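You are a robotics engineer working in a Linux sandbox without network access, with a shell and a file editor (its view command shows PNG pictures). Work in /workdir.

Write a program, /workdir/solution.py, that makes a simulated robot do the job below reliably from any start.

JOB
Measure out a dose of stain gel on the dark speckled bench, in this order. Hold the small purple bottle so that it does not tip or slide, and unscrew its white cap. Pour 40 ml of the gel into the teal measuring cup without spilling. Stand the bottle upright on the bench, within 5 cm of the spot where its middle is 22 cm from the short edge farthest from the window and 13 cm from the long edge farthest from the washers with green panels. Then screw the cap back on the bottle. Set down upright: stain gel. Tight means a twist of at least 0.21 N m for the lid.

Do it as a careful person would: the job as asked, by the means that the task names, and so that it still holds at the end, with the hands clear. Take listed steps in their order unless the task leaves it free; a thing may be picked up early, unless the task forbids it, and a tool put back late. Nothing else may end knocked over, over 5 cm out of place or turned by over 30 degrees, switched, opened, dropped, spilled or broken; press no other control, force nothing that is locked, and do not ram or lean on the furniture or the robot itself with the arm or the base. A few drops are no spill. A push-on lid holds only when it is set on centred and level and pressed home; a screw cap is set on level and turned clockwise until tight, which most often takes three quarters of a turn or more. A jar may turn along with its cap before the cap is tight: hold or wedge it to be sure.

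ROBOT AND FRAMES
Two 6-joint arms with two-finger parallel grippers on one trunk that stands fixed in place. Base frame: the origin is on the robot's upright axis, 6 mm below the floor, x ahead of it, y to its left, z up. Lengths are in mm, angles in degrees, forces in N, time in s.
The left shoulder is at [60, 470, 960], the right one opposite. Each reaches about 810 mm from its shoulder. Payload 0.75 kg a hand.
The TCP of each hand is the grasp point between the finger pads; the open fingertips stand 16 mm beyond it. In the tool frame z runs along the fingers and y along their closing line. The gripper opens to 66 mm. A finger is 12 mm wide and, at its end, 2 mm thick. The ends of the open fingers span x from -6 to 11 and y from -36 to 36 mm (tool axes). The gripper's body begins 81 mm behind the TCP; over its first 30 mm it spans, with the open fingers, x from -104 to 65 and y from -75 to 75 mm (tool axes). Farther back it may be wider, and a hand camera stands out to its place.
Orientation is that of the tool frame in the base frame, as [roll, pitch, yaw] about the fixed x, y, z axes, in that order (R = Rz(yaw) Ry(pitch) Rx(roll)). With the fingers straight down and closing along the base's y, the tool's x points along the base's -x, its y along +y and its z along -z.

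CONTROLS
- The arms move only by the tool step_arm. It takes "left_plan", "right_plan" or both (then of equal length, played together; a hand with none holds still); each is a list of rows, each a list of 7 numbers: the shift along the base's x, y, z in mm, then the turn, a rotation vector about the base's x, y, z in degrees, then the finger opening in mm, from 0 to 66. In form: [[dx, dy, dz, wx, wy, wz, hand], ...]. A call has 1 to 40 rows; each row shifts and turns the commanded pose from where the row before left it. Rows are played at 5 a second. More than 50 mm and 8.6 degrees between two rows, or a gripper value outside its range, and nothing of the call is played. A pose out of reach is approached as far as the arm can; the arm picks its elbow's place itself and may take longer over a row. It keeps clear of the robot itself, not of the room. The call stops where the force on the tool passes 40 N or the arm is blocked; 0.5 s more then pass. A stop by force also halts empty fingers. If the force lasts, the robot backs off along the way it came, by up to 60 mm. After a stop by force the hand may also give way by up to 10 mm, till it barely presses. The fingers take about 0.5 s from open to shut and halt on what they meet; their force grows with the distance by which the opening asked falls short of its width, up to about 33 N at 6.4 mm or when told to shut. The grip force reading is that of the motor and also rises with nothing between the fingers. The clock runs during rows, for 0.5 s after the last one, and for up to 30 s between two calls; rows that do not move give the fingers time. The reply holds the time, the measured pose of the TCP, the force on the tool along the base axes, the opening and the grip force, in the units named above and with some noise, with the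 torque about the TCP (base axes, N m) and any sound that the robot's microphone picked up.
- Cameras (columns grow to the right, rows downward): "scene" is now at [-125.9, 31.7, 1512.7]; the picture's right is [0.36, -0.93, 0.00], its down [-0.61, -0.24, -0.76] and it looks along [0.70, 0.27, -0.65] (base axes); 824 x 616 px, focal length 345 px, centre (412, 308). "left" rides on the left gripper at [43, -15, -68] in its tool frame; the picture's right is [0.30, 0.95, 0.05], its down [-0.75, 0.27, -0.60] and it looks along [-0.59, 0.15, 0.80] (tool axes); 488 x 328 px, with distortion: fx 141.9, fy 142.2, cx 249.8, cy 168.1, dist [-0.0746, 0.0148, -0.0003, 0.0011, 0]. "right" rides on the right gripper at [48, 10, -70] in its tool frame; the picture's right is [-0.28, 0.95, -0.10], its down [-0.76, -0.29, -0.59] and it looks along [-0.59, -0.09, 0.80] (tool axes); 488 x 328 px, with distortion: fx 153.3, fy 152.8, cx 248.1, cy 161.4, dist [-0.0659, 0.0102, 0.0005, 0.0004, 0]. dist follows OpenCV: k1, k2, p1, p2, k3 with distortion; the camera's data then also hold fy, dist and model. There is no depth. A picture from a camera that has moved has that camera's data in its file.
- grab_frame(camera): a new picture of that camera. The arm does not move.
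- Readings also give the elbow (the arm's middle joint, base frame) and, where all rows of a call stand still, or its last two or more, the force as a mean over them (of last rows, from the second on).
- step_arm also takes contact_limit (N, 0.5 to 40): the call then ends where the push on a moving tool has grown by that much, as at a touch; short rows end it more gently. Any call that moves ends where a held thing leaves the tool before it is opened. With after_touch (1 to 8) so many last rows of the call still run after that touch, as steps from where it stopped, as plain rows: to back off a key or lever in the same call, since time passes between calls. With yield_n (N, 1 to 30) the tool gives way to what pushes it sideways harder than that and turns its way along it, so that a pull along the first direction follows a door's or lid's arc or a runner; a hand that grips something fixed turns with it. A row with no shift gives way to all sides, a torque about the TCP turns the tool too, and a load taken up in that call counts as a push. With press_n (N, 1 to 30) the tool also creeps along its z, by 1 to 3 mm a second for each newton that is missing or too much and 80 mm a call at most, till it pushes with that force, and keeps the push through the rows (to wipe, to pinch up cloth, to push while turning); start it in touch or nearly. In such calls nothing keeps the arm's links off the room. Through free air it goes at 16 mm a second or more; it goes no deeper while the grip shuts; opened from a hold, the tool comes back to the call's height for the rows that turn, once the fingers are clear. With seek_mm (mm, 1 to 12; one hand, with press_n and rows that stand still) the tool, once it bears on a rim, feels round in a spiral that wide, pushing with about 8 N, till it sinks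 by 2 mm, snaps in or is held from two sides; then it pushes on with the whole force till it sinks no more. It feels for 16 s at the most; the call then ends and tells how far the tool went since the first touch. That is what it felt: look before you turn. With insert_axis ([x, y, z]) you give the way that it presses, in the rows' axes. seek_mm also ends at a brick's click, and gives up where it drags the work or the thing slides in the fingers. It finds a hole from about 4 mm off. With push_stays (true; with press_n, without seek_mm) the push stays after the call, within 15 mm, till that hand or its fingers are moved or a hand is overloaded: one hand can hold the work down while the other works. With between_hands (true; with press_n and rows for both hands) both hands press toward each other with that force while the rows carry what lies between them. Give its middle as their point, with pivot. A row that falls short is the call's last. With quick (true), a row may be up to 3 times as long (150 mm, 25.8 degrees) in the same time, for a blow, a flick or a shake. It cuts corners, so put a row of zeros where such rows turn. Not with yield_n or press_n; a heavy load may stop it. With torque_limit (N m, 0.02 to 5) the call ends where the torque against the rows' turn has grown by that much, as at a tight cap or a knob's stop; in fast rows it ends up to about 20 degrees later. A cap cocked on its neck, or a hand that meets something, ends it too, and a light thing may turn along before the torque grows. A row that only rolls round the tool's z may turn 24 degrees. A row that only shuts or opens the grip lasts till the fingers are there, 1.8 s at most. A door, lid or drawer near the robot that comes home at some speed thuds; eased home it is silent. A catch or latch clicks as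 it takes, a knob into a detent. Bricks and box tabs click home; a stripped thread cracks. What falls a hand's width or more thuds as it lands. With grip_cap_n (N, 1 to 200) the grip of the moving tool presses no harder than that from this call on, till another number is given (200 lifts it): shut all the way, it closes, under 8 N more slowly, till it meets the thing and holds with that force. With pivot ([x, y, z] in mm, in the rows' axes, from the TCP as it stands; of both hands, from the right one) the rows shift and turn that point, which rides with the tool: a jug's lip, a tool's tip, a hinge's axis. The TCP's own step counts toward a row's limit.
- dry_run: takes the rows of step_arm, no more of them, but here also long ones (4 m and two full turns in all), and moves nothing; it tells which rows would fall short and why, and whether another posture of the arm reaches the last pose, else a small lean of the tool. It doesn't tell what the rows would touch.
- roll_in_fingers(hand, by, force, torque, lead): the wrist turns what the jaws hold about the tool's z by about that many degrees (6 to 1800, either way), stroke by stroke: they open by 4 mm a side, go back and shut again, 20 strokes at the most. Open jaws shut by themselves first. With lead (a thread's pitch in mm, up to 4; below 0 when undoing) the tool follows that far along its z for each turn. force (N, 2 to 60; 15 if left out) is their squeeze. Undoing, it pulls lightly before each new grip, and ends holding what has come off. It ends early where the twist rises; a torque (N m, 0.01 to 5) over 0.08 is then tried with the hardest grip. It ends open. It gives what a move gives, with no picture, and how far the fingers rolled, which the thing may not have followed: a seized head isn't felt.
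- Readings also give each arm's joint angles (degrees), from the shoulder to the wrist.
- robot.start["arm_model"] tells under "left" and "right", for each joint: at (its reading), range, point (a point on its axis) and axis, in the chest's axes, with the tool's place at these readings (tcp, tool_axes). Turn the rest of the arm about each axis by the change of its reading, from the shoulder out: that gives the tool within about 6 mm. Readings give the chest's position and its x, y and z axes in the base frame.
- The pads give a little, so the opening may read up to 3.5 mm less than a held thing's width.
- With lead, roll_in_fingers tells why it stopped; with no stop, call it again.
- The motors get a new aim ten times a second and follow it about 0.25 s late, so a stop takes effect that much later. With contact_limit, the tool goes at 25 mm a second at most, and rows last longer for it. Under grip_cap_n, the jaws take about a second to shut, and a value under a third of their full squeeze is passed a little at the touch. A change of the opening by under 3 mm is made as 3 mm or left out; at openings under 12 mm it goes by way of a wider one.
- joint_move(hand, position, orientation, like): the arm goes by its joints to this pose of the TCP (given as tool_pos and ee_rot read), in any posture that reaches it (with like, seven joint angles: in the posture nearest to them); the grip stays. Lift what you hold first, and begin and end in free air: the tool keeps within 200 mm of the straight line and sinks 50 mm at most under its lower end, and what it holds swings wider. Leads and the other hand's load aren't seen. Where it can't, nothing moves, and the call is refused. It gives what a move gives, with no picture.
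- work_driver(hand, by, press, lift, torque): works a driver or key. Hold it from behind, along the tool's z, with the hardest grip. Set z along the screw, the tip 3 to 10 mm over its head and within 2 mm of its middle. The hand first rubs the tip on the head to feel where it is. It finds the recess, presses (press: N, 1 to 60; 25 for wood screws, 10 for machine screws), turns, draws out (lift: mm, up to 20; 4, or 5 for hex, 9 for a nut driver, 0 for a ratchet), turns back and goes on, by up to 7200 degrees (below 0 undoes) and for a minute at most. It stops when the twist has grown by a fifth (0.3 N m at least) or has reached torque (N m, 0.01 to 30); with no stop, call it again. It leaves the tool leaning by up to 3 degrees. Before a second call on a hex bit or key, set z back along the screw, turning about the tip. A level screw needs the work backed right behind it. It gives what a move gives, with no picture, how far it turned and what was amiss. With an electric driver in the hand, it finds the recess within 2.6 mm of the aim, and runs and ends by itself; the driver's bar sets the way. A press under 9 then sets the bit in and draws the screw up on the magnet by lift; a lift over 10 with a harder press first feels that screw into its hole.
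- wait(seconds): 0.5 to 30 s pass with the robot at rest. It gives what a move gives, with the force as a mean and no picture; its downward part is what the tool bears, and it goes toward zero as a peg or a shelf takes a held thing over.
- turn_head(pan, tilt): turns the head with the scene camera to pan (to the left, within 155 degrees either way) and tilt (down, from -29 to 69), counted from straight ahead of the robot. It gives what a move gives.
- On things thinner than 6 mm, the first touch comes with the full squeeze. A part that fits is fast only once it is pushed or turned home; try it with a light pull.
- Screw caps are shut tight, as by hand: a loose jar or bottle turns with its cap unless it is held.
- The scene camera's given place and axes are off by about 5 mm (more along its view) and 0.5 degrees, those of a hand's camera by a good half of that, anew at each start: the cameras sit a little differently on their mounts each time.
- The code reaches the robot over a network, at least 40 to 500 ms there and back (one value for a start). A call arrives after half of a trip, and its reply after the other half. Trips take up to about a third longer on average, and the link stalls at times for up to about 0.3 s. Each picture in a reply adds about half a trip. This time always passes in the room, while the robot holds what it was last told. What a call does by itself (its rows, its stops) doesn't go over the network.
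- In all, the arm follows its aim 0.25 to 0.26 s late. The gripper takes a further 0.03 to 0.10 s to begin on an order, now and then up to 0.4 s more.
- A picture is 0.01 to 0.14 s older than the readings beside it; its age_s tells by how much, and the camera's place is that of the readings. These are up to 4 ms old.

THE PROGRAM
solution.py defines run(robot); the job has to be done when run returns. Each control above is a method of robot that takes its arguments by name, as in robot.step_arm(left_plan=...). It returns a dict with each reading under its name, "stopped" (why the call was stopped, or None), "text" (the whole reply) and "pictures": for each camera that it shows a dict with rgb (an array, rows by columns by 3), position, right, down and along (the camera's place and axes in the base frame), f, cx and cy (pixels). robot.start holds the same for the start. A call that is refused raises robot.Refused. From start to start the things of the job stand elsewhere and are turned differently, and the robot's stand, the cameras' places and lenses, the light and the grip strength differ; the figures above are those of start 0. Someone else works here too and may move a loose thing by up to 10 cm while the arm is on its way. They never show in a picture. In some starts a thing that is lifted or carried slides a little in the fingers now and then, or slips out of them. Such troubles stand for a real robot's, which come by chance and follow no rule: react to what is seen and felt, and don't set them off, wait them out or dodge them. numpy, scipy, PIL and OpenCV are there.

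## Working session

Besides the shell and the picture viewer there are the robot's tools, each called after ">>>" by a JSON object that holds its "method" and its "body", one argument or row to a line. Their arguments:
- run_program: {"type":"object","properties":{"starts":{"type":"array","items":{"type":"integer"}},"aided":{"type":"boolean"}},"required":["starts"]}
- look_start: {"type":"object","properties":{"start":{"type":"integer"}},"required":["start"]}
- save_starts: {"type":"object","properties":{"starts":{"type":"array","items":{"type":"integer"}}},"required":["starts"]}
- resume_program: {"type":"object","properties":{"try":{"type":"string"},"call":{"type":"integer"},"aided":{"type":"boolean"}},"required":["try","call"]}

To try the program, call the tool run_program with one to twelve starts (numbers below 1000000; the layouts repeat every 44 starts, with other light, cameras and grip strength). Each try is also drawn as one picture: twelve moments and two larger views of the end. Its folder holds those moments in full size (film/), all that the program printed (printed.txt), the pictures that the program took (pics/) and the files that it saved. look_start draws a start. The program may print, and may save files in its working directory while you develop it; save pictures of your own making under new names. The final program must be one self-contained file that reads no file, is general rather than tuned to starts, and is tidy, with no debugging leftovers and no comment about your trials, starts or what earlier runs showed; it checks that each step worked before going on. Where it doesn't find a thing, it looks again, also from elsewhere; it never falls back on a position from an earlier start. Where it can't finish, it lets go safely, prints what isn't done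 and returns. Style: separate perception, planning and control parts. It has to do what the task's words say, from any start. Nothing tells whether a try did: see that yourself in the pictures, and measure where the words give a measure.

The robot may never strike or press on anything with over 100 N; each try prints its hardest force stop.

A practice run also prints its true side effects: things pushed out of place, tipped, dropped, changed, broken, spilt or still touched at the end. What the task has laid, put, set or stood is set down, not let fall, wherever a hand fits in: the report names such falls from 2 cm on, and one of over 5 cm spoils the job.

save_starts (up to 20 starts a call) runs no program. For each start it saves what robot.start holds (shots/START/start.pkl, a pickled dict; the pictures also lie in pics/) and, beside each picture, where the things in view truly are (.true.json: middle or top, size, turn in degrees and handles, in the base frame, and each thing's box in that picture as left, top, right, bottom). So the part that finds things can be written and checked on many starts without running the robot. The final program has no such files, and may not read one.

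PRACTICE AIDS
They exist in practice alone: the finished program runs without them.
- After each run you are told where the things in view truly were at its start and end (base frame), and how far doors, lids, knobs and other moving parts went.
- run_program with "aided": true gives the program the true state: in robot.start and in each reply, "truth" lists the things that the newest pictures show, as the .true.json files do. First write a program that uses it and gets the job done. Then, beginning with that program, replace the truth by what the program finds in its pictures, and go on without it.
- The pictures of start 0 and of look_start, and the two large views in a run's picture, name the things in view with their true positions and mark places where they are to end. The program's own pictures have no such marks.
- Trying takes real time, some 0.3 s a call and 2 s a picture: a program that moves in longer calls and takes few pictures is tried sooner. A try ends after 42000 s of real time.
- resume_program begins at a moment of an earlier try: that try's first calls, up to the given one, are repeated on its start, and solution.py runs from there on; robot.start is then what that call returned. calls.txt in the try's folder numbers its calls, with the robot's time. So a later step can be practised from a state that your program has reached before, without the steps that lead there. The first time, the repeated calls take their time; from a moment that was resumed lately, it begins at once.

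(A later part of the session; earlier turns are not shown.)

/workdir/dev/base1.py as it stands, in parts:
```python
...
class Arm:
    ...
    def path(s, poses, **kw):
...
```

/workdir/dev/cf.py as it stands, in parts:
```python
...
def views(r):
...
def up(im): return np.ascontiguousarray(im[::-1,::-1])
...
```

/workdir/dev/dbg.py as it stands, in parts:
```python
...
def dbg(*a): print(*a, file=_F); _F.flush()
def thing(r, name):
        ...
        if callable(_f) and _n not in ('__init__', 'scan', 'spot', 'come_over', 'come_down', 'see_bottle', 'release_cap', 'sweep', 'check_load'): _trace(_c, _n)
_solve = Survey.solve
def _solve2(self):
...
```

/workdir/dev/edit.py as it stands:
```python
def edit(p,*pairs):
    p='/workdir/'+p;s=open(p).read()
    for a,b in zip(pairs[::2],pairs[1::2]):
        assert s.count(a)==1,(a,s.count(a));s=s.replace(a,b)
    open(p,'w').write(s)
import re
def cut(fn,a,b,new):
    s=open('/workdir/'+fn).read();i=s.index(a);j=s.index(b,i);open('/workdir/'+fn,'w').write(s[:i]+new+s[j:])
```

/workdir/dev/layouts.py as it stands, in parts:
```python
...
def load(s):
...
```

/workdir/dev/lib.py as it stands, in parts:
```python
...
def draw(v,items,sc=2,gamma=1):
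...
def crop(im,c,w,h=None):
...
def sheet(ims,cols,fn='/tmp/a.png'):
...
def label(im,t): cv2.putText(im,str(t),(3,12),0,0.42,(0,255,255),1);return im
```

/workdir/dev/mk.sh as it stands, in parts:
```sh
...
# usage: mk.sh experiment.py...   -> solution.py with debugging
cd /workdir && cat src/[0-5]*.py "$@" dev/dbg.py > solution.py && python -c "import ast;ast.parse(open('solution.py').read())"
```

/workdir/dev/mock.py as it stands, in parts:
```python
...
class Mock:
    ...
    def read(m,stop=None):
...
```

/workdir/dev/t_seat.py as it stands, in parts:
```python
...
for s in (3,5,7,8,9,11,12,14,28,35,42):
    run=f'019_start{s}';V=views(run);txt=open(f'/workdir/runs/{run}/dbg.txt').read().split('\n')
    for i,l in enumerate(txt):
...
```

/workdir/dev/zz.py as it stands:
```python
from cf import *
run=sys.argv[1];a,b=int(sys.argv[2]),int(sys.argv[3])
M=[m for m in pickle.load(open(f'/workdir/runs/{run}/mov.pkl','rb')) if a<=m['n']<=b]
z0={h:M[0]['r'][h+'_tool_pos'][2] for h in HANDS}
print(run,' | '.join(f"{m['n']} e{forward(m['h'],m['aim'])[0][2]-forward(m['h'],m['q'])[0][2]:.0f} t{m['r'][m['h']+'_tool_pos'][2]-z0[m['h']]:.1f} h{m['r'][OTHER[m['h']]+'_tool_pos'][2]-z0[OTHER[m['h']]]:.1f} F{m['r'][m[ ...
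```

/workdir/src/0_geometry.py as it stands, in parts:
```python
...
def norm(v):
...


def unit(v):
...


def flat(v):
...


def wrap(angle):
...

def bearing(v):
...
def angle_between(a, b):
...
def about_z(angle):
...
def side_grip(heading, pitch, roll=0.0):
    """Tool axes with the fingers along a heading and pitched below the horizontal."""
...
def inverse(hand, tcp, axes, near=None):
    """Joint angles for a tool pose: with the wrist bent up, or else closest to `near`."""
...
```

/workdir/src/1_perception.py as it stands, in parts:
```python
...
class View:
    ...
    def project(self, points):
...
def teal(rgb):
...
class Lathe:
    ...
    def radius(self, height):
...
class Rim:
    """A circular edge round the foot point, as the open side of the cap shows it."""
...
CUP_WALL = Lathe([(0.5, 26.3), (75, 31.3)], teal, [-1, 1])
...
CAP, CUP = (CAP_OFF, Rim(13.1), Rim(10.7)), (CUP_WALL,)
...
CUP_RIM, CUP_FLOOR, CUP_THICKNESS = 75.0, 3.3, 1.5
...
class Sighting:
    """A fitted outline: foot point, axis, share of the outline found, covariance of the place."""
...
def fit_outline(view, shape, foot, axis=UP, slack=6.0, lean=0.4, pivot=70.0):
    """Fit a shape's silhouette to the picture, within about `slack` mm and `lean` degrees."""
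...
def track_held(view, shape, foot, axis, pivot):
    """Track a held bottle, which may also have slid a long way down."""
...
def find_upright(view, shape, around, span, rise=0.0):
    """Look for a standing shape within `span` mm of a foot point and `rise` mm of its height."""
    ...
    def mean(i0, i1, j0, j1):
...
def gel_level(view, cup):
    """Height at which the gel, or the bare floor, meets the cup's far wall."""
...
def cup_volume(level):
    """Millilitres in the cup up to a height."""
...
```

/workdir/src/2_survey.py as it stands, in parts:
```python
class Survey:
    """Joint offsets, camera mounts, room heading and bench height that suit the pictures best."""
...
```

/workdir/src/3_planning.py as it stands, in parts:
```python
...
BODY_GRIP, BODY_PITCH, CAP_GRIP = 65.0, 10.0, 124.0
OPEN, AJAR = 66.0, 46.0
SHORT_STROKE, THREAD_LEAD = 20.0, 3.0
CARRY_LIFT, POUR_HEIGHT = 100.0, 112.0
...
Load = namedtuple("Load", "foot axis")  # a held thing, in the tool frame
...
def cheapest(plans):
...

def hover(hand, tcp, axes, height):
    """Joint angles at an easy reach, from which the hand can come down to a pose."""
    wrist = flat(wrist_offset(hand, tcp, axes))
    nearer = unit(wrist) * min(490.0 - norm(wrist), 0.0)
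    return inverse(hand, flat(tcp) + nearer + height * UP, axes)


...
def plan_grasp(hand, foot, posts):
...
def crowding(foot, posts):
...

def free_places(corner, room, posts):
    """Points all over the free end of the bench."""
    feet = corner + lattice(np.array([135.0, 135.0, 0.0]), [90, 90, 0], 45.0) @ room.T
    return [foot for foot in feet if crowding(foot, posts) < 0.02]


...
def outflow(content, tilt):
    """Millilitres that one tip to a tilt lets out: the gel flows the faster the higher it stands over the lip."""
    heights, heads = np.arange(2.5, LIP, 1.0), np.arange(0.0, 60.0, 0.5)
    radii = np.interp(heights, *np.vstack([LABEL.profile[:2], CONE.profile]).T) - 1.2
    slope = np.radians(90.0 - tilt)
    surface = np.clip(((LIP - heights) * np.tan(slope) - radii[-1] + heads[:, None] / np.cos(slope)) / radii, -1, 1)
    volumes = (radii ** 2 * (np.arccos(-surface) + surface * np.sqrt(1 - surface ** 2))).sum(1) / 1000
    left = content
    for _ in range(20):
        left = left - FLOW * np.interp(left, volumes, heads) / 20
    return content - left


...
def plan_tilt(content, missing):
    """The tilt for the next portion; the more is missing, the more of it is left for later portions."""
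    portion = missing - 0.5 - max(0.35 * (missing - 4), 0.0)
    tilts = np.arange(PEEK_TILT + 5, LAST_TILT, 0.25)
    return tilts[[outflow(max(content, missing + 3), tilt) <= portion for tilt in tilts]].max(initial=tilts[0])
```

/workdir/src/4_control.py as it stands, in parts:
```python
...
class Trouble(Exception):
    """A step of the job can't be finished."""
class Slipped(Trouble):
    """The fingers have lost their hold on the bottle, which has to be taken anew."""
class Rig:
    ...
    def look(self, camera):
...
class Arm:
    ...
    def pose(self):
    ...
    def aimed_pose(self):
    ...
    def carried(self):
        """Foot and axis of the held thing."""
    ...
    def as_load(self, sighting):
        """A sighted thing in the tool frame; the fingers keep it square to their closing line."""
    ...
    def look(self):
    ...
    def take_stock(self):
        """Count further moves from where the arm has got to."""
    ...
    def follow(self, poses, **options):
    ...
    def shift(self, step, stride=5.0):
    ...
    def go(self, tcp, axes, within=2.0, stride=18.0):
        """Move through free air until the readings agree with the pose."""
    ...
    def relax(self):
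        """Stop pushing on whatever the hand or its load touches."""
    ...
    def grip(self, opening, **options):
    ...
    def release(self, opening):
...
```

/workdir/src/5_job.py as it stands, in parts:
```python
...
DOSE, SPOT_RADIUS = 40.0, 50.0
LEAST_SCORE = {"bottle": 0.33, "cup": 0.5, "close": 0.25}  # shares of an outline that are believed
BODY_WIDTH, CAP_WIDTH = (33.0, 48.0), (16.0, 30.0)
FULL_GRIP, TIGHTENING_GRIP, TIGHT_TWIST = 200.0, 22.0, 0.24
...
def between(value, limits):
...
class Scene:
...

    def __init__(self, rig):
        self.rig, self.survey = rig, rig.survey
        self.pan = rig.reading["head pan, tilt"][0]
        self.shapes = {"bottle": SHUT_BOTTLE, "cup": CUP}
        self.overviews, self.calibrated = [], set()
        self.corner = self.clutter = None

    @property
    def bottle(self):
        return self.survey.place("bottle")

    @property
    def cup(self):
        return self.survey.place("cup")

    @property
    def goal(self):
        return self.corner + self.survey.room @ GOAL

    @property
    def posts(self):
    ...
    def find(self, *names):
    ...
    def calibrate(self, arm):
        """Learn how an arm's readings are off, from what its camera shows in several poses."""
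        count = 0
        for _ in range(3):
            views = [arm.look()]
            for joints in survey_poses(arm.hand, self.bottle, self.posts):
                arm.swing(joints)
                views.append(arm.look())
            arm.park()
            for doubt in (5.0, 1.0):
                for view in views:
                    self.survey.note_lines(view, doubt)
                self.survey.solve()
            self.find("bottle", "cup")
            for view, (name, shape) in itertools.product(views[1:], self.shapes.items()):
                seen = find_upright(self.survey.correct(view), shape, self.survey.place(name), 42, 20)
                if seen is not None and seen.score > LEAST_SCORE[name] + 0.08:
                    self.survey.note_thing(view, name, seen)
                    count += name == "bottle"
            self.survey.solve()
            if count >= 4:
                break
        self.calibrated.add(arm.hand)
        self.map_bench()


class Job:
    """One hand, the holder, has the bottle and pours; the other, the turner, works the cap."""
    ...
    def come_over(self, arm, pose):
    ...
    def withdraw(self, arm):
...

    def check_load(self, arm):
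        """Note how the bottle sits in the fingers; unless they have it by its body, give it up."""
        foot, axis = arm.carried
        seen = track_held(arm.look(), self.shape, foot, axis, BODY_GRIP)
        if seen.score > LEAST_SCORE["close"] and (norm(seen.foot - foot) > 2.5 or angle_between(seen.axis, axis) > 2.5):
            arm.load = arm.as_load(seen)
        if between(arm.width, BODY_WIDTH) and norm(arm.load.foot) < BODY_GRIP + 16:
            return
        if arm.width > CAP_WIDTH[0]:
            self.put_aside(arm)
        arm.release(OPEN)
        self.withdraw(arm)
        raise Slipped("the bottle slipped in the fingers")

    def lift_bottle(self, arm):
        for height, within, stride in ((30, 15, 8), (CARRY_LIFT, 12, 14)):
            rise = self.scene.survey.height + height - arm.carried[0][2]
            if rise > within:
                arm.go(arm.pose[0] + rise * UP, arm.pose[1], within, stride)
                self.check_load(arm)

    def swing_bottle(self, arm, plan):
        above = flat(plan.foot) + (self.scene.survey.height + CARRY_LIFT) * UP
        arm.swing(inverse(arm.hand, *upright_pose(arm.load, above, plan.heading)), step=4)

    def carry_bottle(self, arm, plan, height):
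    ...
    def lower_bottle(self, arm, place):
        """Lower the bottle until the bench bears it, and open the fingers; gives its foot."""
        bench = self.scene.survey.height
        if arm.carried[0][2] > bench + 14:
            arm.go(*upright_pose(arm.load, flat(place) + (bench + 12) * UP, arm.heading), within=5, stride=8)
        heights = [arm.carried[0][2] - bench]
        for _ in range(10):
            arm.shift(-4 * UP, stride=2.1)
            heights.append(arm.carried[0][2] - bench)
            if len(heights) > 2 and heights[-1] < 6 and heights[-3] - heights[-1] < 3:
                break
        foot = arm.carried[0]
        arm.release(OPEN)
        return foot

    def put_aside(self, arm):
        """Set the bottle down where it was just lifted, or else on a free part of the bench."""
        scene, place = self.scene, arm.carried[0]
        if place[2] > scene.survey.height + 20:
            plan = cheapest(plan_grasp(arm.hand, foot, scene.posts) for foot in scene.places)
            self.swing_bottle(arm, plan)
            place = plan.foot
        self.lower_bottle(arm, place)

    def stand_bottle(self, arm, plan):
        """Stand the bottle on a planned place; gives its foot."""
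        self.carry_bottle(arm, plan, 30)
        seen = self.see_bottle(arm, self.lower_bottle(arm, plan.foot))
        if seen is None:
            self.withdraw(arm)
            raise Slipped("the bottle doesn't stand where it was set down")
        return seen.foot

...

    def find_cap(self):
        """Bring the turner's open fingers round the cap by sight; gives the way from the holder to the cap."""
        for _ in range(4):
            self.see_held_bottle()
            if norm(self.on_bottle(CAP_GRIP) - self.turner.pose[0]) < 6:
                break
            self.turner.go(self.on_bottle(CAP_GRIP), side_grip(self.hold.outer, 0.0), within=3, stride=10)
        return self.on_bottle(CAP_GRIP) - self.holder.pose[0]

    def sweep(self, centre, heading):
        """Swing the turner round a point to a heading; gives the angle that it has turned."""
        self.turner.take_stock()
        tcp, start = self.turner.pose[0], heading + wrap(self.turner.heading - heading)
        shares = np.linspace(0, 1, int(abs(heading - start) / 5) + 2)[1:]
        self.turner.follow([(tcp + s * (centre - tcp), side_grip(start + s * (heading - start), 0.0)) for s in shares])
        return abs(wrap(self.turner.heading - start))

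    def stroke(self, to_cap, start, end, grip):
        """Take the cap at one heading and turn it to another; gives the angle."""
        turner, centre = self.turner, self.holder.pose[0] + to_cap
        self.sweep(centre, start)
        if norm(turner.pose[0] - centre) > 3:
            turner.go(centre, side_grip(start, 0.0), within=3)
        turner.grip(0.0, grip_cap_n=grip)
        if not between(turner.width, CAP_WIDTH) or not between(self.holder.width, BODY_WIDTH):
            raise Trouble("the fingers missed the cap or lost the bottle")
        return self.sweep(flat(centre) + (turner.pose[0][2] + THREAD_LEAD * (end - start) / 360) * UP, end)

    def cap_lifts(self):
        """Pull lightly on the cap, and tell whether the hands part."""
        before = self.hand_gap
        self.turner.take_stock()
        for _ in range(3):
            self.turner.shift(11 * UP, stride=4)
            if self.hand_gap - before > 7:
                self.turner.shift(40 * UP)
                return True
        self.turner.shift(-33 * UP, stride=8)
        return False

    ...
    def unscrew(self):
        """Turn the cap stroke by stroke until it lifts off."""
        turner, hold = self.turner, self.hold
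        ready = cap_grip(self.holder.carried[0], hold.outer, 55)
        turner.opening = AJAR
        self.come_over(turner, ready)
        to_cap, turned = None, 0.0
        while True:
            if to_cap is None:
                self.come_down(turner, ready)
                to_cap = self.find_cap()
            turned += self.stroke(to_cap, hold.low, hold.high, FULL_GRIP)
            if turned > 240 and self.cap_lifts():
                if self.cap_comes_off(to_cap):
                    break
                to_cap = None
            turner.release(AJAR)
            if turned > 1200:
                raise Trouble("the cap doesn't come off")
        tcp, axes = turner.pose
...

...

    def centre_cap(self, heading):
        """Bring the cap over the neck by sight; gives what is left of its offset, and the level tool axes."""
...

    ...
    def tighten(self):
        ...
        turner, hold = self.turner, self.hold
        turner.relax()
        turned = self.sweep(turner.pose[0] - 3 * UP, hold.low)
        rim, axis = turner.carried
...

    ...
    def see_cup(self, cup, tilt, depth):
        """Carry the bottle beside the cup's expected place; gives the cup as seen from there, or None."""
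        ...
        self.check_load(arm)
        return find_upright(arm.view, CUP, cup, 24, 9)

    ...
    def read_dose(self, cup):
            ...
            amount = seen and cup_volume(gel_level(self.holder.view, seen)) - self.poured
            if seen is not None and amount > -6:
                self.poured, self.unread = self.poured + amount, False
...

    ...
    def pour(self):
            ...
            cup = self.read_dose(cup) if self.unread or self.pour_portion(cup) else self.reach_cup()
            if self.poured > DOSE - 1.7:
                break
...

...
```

```bash
cd /workdir/dev; cat > hz.py <<'E'
from cf import *
import re,os
def span(txt,a,b):
    i=[k for k,l in enumerate(txt) if l.startswith('> '+a)];j=[k for k,l in enumerate(txt) if l.startswith('> '+b)]
    if not i or not j: return None
    N=[int(re.search(r'#(\d+)',l).group(1)) for l in txt[i[0]:j[-1]] if l.startswith('  #')];return N[0],N[-1]
for run in sorted(r for r in os.listdir('/workdir/runs') if r.startswith(sys.argv[1])):
    txt=open(f'/workdir/runs/{run}/dbg.txt').read().split('\n');MM=pickle.load(open(f'/workdir/runs/{run}/mov.pkl','rb'));o=run[9:]
    for a,b in (('find_cap','cap_lifts'),('centre_cap','tighten')):
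        s=span(txt,a,b)
        if not s: continue
        M=[m for m in MM if s[0]<=m['n']<=s[1]];h=OTHER[M[0]['h']];P=np.array([m['r'][h+'_tool_pos'] for m in M]);P-=P[0]
        o+=f' | z{P[:,2].min():.0f}..{P[:,2].max():.0f} xy{norm(P[:,:2]).max():.0f}'
    print(o,end=';  ')
E
python hz.py 020; echo; python zz.py 020_start13 238 275 | sed 's/ F[^ ]* / /g'
```

```text
13 | z0..1 xy2 | z0..15 xy4;  15 | z-0..6 xy3 | z-0..1 xy6;  17 | z-0..3 xy6 | z-0..1 xy7;  18 | z0..2 xy2 | z-0..1 xy8;  19 | z0..14 xy4 | z-0..5 xy5;  21 | z0..6 xy2 | z0..2 xy3;  22 | z-1..0 xy8 | z-0..0 xy11;  24 | z0..12 xy3 | z0..1 xy9;  25 | z0..1 xy1 | z-0..0 xy4;  27 | z-0..2 xy3 | z-0..0 xy4;  42 | z-0..0 xy2 | z-0..6 xy4;  8 | z0..1 xy2 | z-0..1 xy3;  
020_start13 238 e-12 t0.0 h0.0 w21.1 | 239 e-20 t-0.2 h-0.1 w21.1 | 241 e-0 t-0.1 h-0.2 w21.1 | 242 e-6 t4.6 h3.5 w21.1 | 243 e-0 t4.7 h3.6 w21.1 | 244 e-0 t4.7 h3.7 w46.1 | 245 e0 t6.7 h3.7 w46.1 | 246 e1 t6.2 h3.7 w21.4 | 247 e-3 t10.4 h6.9 w21.4 | 248 e-0 t10.5 h6.9 w21.4 | 249 e0 t10.4 h6.9 w46.3 | 250 e2 t8.4 h6.9 w46.3 | 251 e3 t7.6 h6.9 w21.1 | 252 e-2 t10.8 h9.6 w21.1 | 253 e-0 t10.9 h9.6 w21.1 | 254 e2 t8.7 h9.6 w46.3 | 255 e-0 t13.3 h9.6 w46.3 | 256 e0 t12.7 h9.6 w21.6 | 257 e-2 t15.8 h11.2 w21.6 | 258 e-0 t15.9 h11.2 w21.6 | 259 e0 t15.7 h11.2 w46.6 | 260 e1 t13.1 h11.2 w46.6 | 261 e2 t12.2 h11.2 w21.4 | 262 e-0 t13.9 h11.6 w21.4 | 263 e-0 t14.0 h11.6 w21.4 | 264 e-1 t14.7 h11.6 w46.3 | 265 e0 t14.5 h11.6 w46.3 | 266 e-0 t15.1 h11.6 w21.4 | 267 e-0 t16.6 h12.1 w21.4 | 268 e-0 t16.7 h12.1 w21.4 | 269 e0 t16.4 h12.1 w46.3 | 270 e2 t13.2 h12.1 w46.3 | 271 e3 t12.3 h12.0 w21.6 | 272 e0 t13.6 h12.5 w21.6 | 273 e0 t13.3 h11.9 w21.6 | 274 e1 t13.1 h11.9 w45.6 | 275 e3 t12.2 h11.9 w45.6
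```

```bash
cd /workdir/dev; python - <<'E'
from edit import *
edit('src/3_planning.py','''def hover(hand''','''def stroke_pitch(hand, cap):
    """Upward pitch of the fingers that keeps a stretched arm's wrist bent as it swings round the cap."""
    bend = inverse(hand, cap, side_grip(bearing(cap - SHOULDER[hand]), 0.0))[4]
    return np.clip(-20.0 - bend, -10.0, 0.0)


def hover(hand''','''    portion = missing - 0.5 - max(0.35 * (missing - 4), 0.0)''','''    portion = missing + 0.2 - max(0.42 * (missing - 3), 0.0)''')
cut('src/5_job.py','    def check_load','    def swing_bottle','''    def check_load(self, arm):
        """Note how the bottle sits in the fingers; unless they have it by its body, give it up."""
        if between(arm.width, BODY_WIDTH):
            foot, axis = arm.carried
            seen = track_held(arm.look(), self.shape, foot, axis, BODY_GRIP)
            if seen.score > LEAST_SCORE["close"] and max(norm(seen.foot - foot), angle_between(seen.axis, axis)) > 2.5:
                arm.load = arm.as_load(seen)
            if norm(arm.load.foot) < BODY_GRIP + 16:
                return
        else:
            arm.load = Load(-LIP * arm.load.axis, arm.load.axis)
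        if arm.width > EMPTY_WIDTH:
            self.put_aside(arm)
        arm.release(OPEN)
        self.withdraw(arm)
        raise Slipped("the bottle slipped in the fingers")

    def lift_bottle(self, arm):
        for height in (30, CARRY_LIFT):
            rise = self.scene.survey.height + height - arm.carried[0][2]
            if rise > 14:
                arm.go(arm.pose[0] + rise * UP, arm.pose[1], within=14, stride=7)
                self.check_load(arm)

''')
cut('src/5_job.py','    def put_aside','    def stand_bottle','''    def put_aside(self, arm):
        """Set the bottle down right where it is, or else on a free part of the bench."""
        scene, place = self.scene, arm.carried[0]
        if place[2] > scene.survey.height + 20 and not is_free(place, scene.corner, scene.survey.room, scene.posts):
            plan = cheapest(plan_grasp(arm.hand, foot, scene.posts) for foot in scene.places)
            self.swing_bottle(arm, plan)
            place = plan.foot
        self.lower_bottle(arm, place)

    def bear_down(self):
        """Have the holder keep the bottle on the bench, if it stands there."""
        if self.holder.carried[0][2] < self.scene.survey.height + 20:
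            self.holder.take_stock()
            self.holder.shift(-9 * UP)

''')
edit('src/3_planning.py','''def free_places(''','''def is_free(foot, corner, room, posts):
    """Whether there is room for the bottle on the bench under a point."""
    return ((foot - corner) @ room)[:2].min() > 30 and crowding(foot, posts) < 1


def free_places(''')
edit('src/5_job.py','''        for _ in range(10):
            arm.shift(-4''','''        for _ in range(20):
            arm.shift(-4''','BODY_WIDTH, CAP_WIDTH = (33.0, 48.0), (16.0, 30.0)','BODY_WIDTH, CAP_WIDTH, EMPTY_WIDTH = (33.0, 48.0), (16.0, 30.0), 8.0',
'''        self.turner.follow([(tcp + s * (centre - tcp), side_grip(start + s * (heading - start), 0.0)) for s in shares])
''','''        pitch = stroke_pitch(self.turner.hand, centre)
        self.turner.follow((tcp + s * (centre - tcp), side_grip(start + s * (heading - start), pitch)) for s in shares)
''','''        if self.poured > DOSE - 1.7:''','''        if self.poured > DOSE - 0.9:''',
'''        turner.opening = AJAR
        self.come_over(turner, ready)
        to_cap''','''        turner.opening = AJAR
        self.bear_down()
        self.come_over(turner, ready)
        to_cap''')
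cut('src/5_job.py','    def sweep','    def cap_lifts','''    def sweep(self, centre, heading):
        """Swing the turner round a point to a heading; gives the angle that it has turned."""
        turner = self.turner
        axes, start = turner.aimed_pose[1], turner.heading
        turner.take_stock()
        tcp, angle = turner.pose[0], wrap(heading - bearing(axes[:, 2]))
        shares = np.linspace(0, 1, int(abs(angle) / 5) + 2)[1:]
        turner.follow((tcp + s * (centre - tcp), about_z(s * angle) @ axes) for s in shares)
        return abs(wrap(turner.heading - start))

    def stroke(self, to_cap, start, end, grip):
        """Take the cap at one heading and turn it to another; gives the angle."""
        turner, centre = self.turner, self.holder.pose[0] + to_cap
        self.sweep(centre, start)
        if norm(turner.pose[0] - centre) > 3:
            turner.go(centre, side_grip(start, 0.0), within=3)
        turner.grip(0.0, grip_cap_n=grip)
        if not between(turner.width, CAP_WIDTH) or not between(self.holder.width, BODY_WIDTH):
            raise Trouble("the fingers missed the cap or lost the bottle")
        return self.sweep(flat(centre) + (turner.pose[0][2] + THREAD_LEAD * (end - start) / 360) * UP, end)

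''') if 0 else None
cut('src/5_job.py','    def sweep','    def cap_lifts','''    def sweep(self, centre, heading, pitch):
        """Swing the turner round a point to a heading; gives the angle that it has turned."""
        turner = self.turner
        turner.take_stock()
        tcp, start = turner.pose[0], heading + wrap(turner.heading - heading)
        shares = np.linspace(0, 1, int(abs(heading - start) / 5) + 2)[1:]
        turner.follow((tcp + s * (centre - tcp), side_grip(start + s * (heading - start), pitch)) for s in shares)
        return abs(wrap(turner.heading - start))

    def stroke(self, to_cap, start, end, grip):
        """Take the cap at one heading and turn it to another; gives the angle."""
        turner, centre = self.turner, self.holder.pose[0] + to_cap
        pitch = stroke_pitch(turner.hand, centre)
        self.sweep(centre, start, pitch)
        if norm(turner.pose[0] - centre) > 3:
            turner.go(centre, side_grip(start, pitch), within=3)
        turner.grip(0.0, grip_cap_n=grip)
        if not between(turner.width, CAP_WIDTH) or not between(self.holder.width, BODY_WIDTH):
            raise Trouble("the fingers missed the cap or lost the bottle")
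        return self.sweep(flat(centre) + (turner.pose[0][2] + THREAD_LEAD * (end - start) / 360) * UP, end, pitch)

''')
edit('src/5_job.py','''        turner.relax()
        turned = self.sweep(turner.pose[0] - 3 * UP, hold.low)''','''        self.bear_down()
        turner.relax()
        turned = self.sweep(turner.pose[0] - 3 * UP, hold.low, turner.pitch)''')
edit('src/4_control.py','''    @property
    def parked''','''    @property
    def pitch(self):
        return angle_between(self.pose[1][:, 2], UP) - 90.0

    @property
    def parked''')
edit('dev/dbg.py','''_solve = Survey.solve''','''_tighten = Job.tighten
def _tighten2(self):
    try: _tighten(self)
    finally: self.turner.look()
Job.tighten = _tighten2
_solve = Survey.solve''')
E
cat sum.py | cut -c1-260; python mock.py 42 2>&1 | tail -5 | cut -c1-200 & python mock.py 23 2>&1 | tail -5 | cut -c1-200; wait
```

```text
from cf import *
import re
from t_plan import world
for p in sorted(glob.glob(f'/workdir/runs/{sys.argv[1]}_*')):
    run=p.split('/')[-1];s=int(run.split('start')[1]);T=open(p+'/dbg.txt').read();V=views(run);o=[]
    tw=re.findall(r'M=\[[^\]]*, ([-\d.]+)\].*\n> stroke ([\d.]+)',T[T.find('> seat_cap'):]) if '> seat_cap' in T else []
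    ls=[v.l['r'] for v in V.values()];b=[thing(r,'stain gel bottle') for r in ls];b=[x for x in b if x];c=[x for x in (thing(r,'measuring cup') for r in ls) if x];be=[x for x in (thing(r,'folding bench top') for r in ls) if x];lid=[x for x in (thing(r,'lid') f
    if b and be:
        room=about_z(be[-1]['yaw']);G=np.r_[be[-1]['top'][:2],0]+room@(GOAL-[900,400,0]);o.append(f"goal{norm(flat(b[-1]['centre']-G)):.0f} cup{norm(np.subtract(c[0]['centre'],c[-1]['centre'])):.0f} lid{norm(np.subtract(lid[-1]['centre'],b[-1]['centre'])):.0f}
    cnt=lambda k:T.count('> '+k+' ')
    print(s,*o,'grasp',cnt('close_on_bottle'),'aside',cnt('put_aside'),'aloft',T.count('present_bottle True'),'pulls',cnt('cap_lifts'),'seat',cnt('centre_cap'),cnt('cap_offset'),'ml',*[f'{cup_volume(float(x)):.0f}' for x in re.findall(r'> gel_level ([\d.]+)',T
23 t501 n305 p72 ml41.6 sp0 goal19 ang0 {'missneck': (-4, 235), 'bottlel': (-1, 236)} The cup holds about 42 ml. 30s
42 t484 n308 p85 ml42.1 sp0 goal24 ang0 {'missneck': (-3, 238), 'bottlel': (-1, 239)} moved The cup holds about 42 ml. 36s
```

```bash
cd /workdir/dev; python - <<'E'
from edit import *
edit('src/3_planning.py','missing + 0.2 - max','missing - 0.2 - max')
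edit('src/5_job.py','DOSE - 0.9','DOSE - 1.3')
E
sed -n '/^def gel_level/,$p' ../src/1_perception.py | tail -14; cat > v2.py <<'E'
from cf import *
import re
def levels(run):
    V=views(run);txt=open(f'/workdir/runs/{run}/dbg.txt').read().split('\n')
    for i,l in enumerate(txt):
        if l.startswith('> gel_level'):
            n=[int(re.search(r'#(\d+)',x).group(1)) for x in txt[:i] if ' look ' in x][-1]
            f=[x for x in txt[:i] if x.startswith('> find_upright')][-1];a=[float(x) for x in re.findall(r'-?\d+\.?\d*',f)]
            yield n,V[n],Sighting(np.array(a[:3]),unit(np.r_[a[3]/57,a[4]/57,1]),a[5],None),float(l.split()[2])
def pic(n,v,s,lv,sc=3):
    im=draw(v,[(CUP,s)],sc,.6);far=unit(flat(s.foot-v.origin))
    for a in (-40,40):
        u=v.project(s.foot+lv*UP+(CUP_WALL.radius(lv)-1.5)*(about_z(a)@far));cv2.circle(im,tuple(((u+.5)*sc).astype(int)),2,(0,0,255),-1)
    t=thing(v.l['r'],'measuring cup')
    return label(crop(im,v.project(s.foot+40*UP)*sc,300),f"{n} {cup_volume(lv):.1f} s{s.score} {(s.foot-t['centre']+[0,0,37.5]).round() if t else ''}")
if __name__=='__main__':
    sheet([pic(*x) for r in sys.argv[1:] for x in list(levels(r))[-4:]],4)
E
python v2.py 019_start9 019_start12
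```

```text
    entry = view.origin + (wall - view.origin) * (mouth[2] - view.origin[2]) / (wall[..., 2:] - view.origin[2])
    visible = norm(entry - mouth) < CUP_WALL.radius(CUP_RIM) - CUP_THICKNESS - 1.5
    colours = sample(view.rgb.astype(np.float32), view.project(wall))
    slopes = np.ma.array(gaussian_filter1d(colours, 4, axis=0, order=1), mask=np.dstack([~visible] * 3))
    change = norm(np.ma.median(slopes, axis=1).filled(0.0)) * (visible.sum(1) > 8)
    peaks = (change >= np.roll(change, 1)) & (change > np.roll(change, -1)) & (np.roll(change, 2) > 0)
    peaks &= change > max(0.6 * change.max(), 4 * np.median(change[heights > 5]))
    return heights[peaks].max(initial=CUP_FLOOR)


def cup_volume(level):
    """Millilitres in the cup up to a height."""
    radius = CUP_WALL.radius((level + CUP_FLOOR) / 2) - CUP_THICKNESS
    return max(np.pi * radius ** 2 * (level - CUP_FLOOR) / 1000, 0.0)
```

View /tmp/a.png

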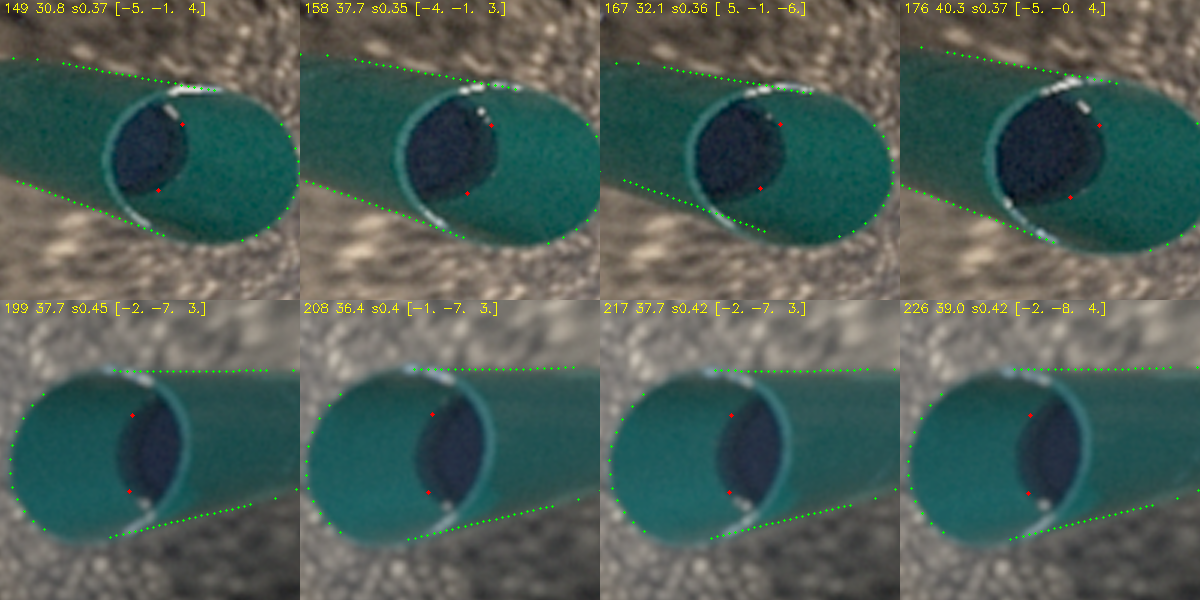

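```bash
cd /workdir/dev; sed -n '/^def find_upright/,/^def room/p' ../src/1_perception.py | head -16; cat > t_cup.py <<'E'
from v2 import *
import os,lib
if not os.path.exists('/tmp/lev.pkl') or len(sys.argv)>1:
    D={}
    for r in sorted(os.listdir('/workdir/runs')):
        if r[:3] in('018','019','020'):
            D[r]=[]
            for n,v,s,lv in levels(r): v.l=None;D[r].append((n,v,s,lv))
    pickle.dump(D,open('/tmp/lev.pkl','wb'))
D=pickle.load(open('/tmp/lev.pkl','rb'))
class Brim(Rim):
    def __init__(s,radius,sign): s.radius,s.sign=radius,sign
    def outline(s,foot,axis,eye,level): return Rim.outline(s,foot+CUP_RIM*axis,axis,eye,level)
    def edge_weight(s,inner,outer): return teal(inner if s.sign>0 else outer)*(s.sign*(inner.sum(-1)-outer.sum(-1))>0)
def hue(v):
    w=copy.copy(v);c=v.smooth;t=(np.minimum(c[...,1],c[...,2])-c[...,0]);w.smooth=np.dstack([0*t+20,20+2*np.maximum(t+3,0),20+2*np.maximum(t+3,0)]);return w
def chroma(v):
    w=copy.copy(v);c=v.smooth;w.smooth=40+1.5*(c-c.mean(-1,keepdims=True));return w
VAR={'A':lambda v,s:s,'B':lambda v,s:fit_outline(v,(CUP_WALL,Brim(31.3,1),Brim(29.8,-1)),s.foot,UP,7,.6,40),
 'C':lambda v,s:fit_outline(hue(v),CUP,s.foot,UP,7,.6,40),'D':lambda v,s:fit_outline(chroma(v),CUP,s.foot,UP,7,.6,40)}
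if __name__=='__main__':
  for k,f in VAR.items():
    E=[];dl=[];neg=[];sc=[]
    for r,L in D.items():
        if len(L)<3: continue
        S=[f(v,s) for n,v,s,lv in L];P=np.array([s.foot for s in S]);E+=list(norm(P-np.median(P,0)));sc+=[s.score for s in S]
        ml=np.array([cup_volume(gel_level(x[1],s)) for x,s in zip(L,S)]);dl.append(np.median((ml-[cup_volume(x[3]) for x in L])[-3:]));neg+=list(np.diff(ml)[np.diff(ml)<-.1])
    print(k,'scatter',np.percentile(E,[50,90,98,100]),'score',np.percentile(sc,[0,50])*100,'dml',np.mean(dl).round(1),np.std(dl).round(1),'neg',np.sort(neg))
E
time python t_cup.py
```

```text
def find_upright(view, shape, around, span, rise=0.0):
    """Look for a standing shape within `span` mm of a foot point and `rise` mm of its height."""
    step = max(3.0, min(span / 12, 6.0))
    foot, merit = best_place(view, shape, lattice(around, [span, span, rise], step))
    if merit < 0.2:
        return None
    sight = foot + 0.7 * shape[-1].profile[-1, 0] * UP - view.origin
    trials = [foot + k * min(0.1 * norm(sight), 12.0) * unit(sight) for k in range(-2, 3)]
    fits = [fit_outline(view, shape, trial) for trial in trials]
    if norm(foot - around) < 30:
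        fits.append(fit_outline(view, shape, around, slack=3))
    sighting = max(fits, key=lambda fit: fit.score)
    return sighting if sighting.score > 0.2 else None


def room_alignment(normals, noise, room, trials):
A scatter [ 0.3  0.8  1.1 13.7] score [29. 44.] dml 0.0 0.2 neg [-5.6 -1.3 -0.4]
B scatter [ 0.3  0.7  1.5 14.5] score [19.8 31.5] dml -0.1 0.2 neg [-5.1 -1.3 -0.4 -0.4]
C scatter [0.4 1.  3.5 5.3] score [30.6 58.8] dml -1.4 1.1 neg [-5.1 -1.3 -0.9 -0.4]
D scatter [0.3 0.8 1.2 1.4] score [15.1 36.9] dml -1.1 0.5 neg [-1.3]
real	0m18.370s
user	0m25.529s
sys	0m2.615s
```

```bash
cd /workdir/dev; python - <<'E'
from t_cup import *
L=D['019_start9'];v=L[-2][1];prev=L[-3][2].foot
for sl in (1.5,3):
    s=fit_outline(v,CUP,prev,slack=sl);print(s.foot-prev,s.score,cup_volume(gel_level(v,s)))
print(L[-2][2].score, fit_outline(chroma(v),CUP,L[-2][2].foot,slack=.5).score, fit_outline(chroma(v),CUP,s.foot,slack=.5).score)
E
python - <<'E'
from edit import *
edit('src/1_perception.py','''    if norm(foot - around) < 30:
        fits.append(fit_outline(view, shape, around, slack=3))
    sighting = max(fits, key=lambda fit: fit.score)
''','''    sighting = max(fits, key=lambda fit: fit.score)
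    if norm(foot - around) < 30:
        expected = fit_outline(view, shape, around, slack=3)
        sighting = expected if expected.score > sighting.score - 0.03 else sighting
''')
E
```

```text
[-0.2  0.1  0.2] 0.3490610237235625 39.413208022234485
[ 0.  -0.1  0. ] 0.3450935771910417 38.980080884326135
0.36 0.16639132269155135 0.26972418466319154
```

```bash
cd /workdir/dev; python - <<'E'
from edit import *
edit('src/1_perception.py','sighting.score - 0.03 else','sighting.score - favour else','''def find_upright(view, shape, around, span, rise=0.0):
    """Look for a standing shape within `span` mm of a foot point and `rise` mm of its height."""''','''def find_upright(view, shape, around, span, rise=0.0, favour=0.0):
    """Look for a standing shape within `span` mm of a foot point and `rise` mm of its height.

    A fit at that very point is taken unless another scores more than `favour` above it.
    """''')
edit('src/5_job.py','CUP, cup, 24, 9)','CUP, cup, 24, 9, favour=0.04)','''        for _ in range(3):
            seen = self.see_cup(cup, PEEK_TILT, 0)''','''        for believable_drop in (2.5, 5.0, 10.0):
            seen = self.see_cup(cup, PEEK_TILT, 0)''','amount > -6:','amount > -believable_drop:')
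E
python - <<'E'
from cf import *
import os,re
# how often were things moved by the third party
o=[]
for r in sorted(os.listdir('/workdir/runs')):
    f=f'/workdir/runs/{r}/dbg.txt'
    if not os.path.exists(f): continue
    T=open(f).read()
    for name,end in (('sta',T.find('> close_on_bottle')),('mea',-1)):
        m=[(int(a),np.array(eval(b))) for a,b in re.findall(r"#(\d+) look.*?\('%s', (\[.*?\])"%name,T[:end])]
        for (n0,p0),(n1,p1) in zip(m,m[1:]):
            if norm(p1-p0)>8: o.append(f'{r} {name} #{n0}-{n1} {norm(p1-p0):.0f}')
print(o)
E
cat >> sum.py <<'E'
    if '> tighten' in T or '> seat_cap' in T:
        m=re.findall(r"\('sta', (\[.*?\]), (\S+), .*?\('lid', (\[.*?\]), (\S+),",T[T.rfind('> centre_cap'):])
        if len(m)>1: print('   screwed',round((float(m[0][3])-float(m[0][1])-float(m[1][3])+float(m[1][1]))%360),'dz',eval(m[1][2])[2]-eval(m[1][0])[2],'lift',eval(m[1][0])[2]-b[0]['centre'][2],'stops',T.count("['stop") and len(re.findall('stopped in row',T))//2)
E
cd ..; sh dev/mk.sh; python -c "import solution"
```

```text
['010_start0 sta #26-28 53', '010_start0 sta #28-34 110', '010_start0 sta #70-72 15', '011_start0 sta #50-52 17', '011_start0 sta #53-58 77', '012_start0 sta #19-27 89', '012_start0 sta #37-41 87', '012_start0 sta #41-48 87', '012_start0 sta #56-61 85', '012_start0 sta #61-68 43', '013_start10 mea #318-325 90', '013_start13 mea #270-277 99', '016_start39 sta #13-19 11']
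```

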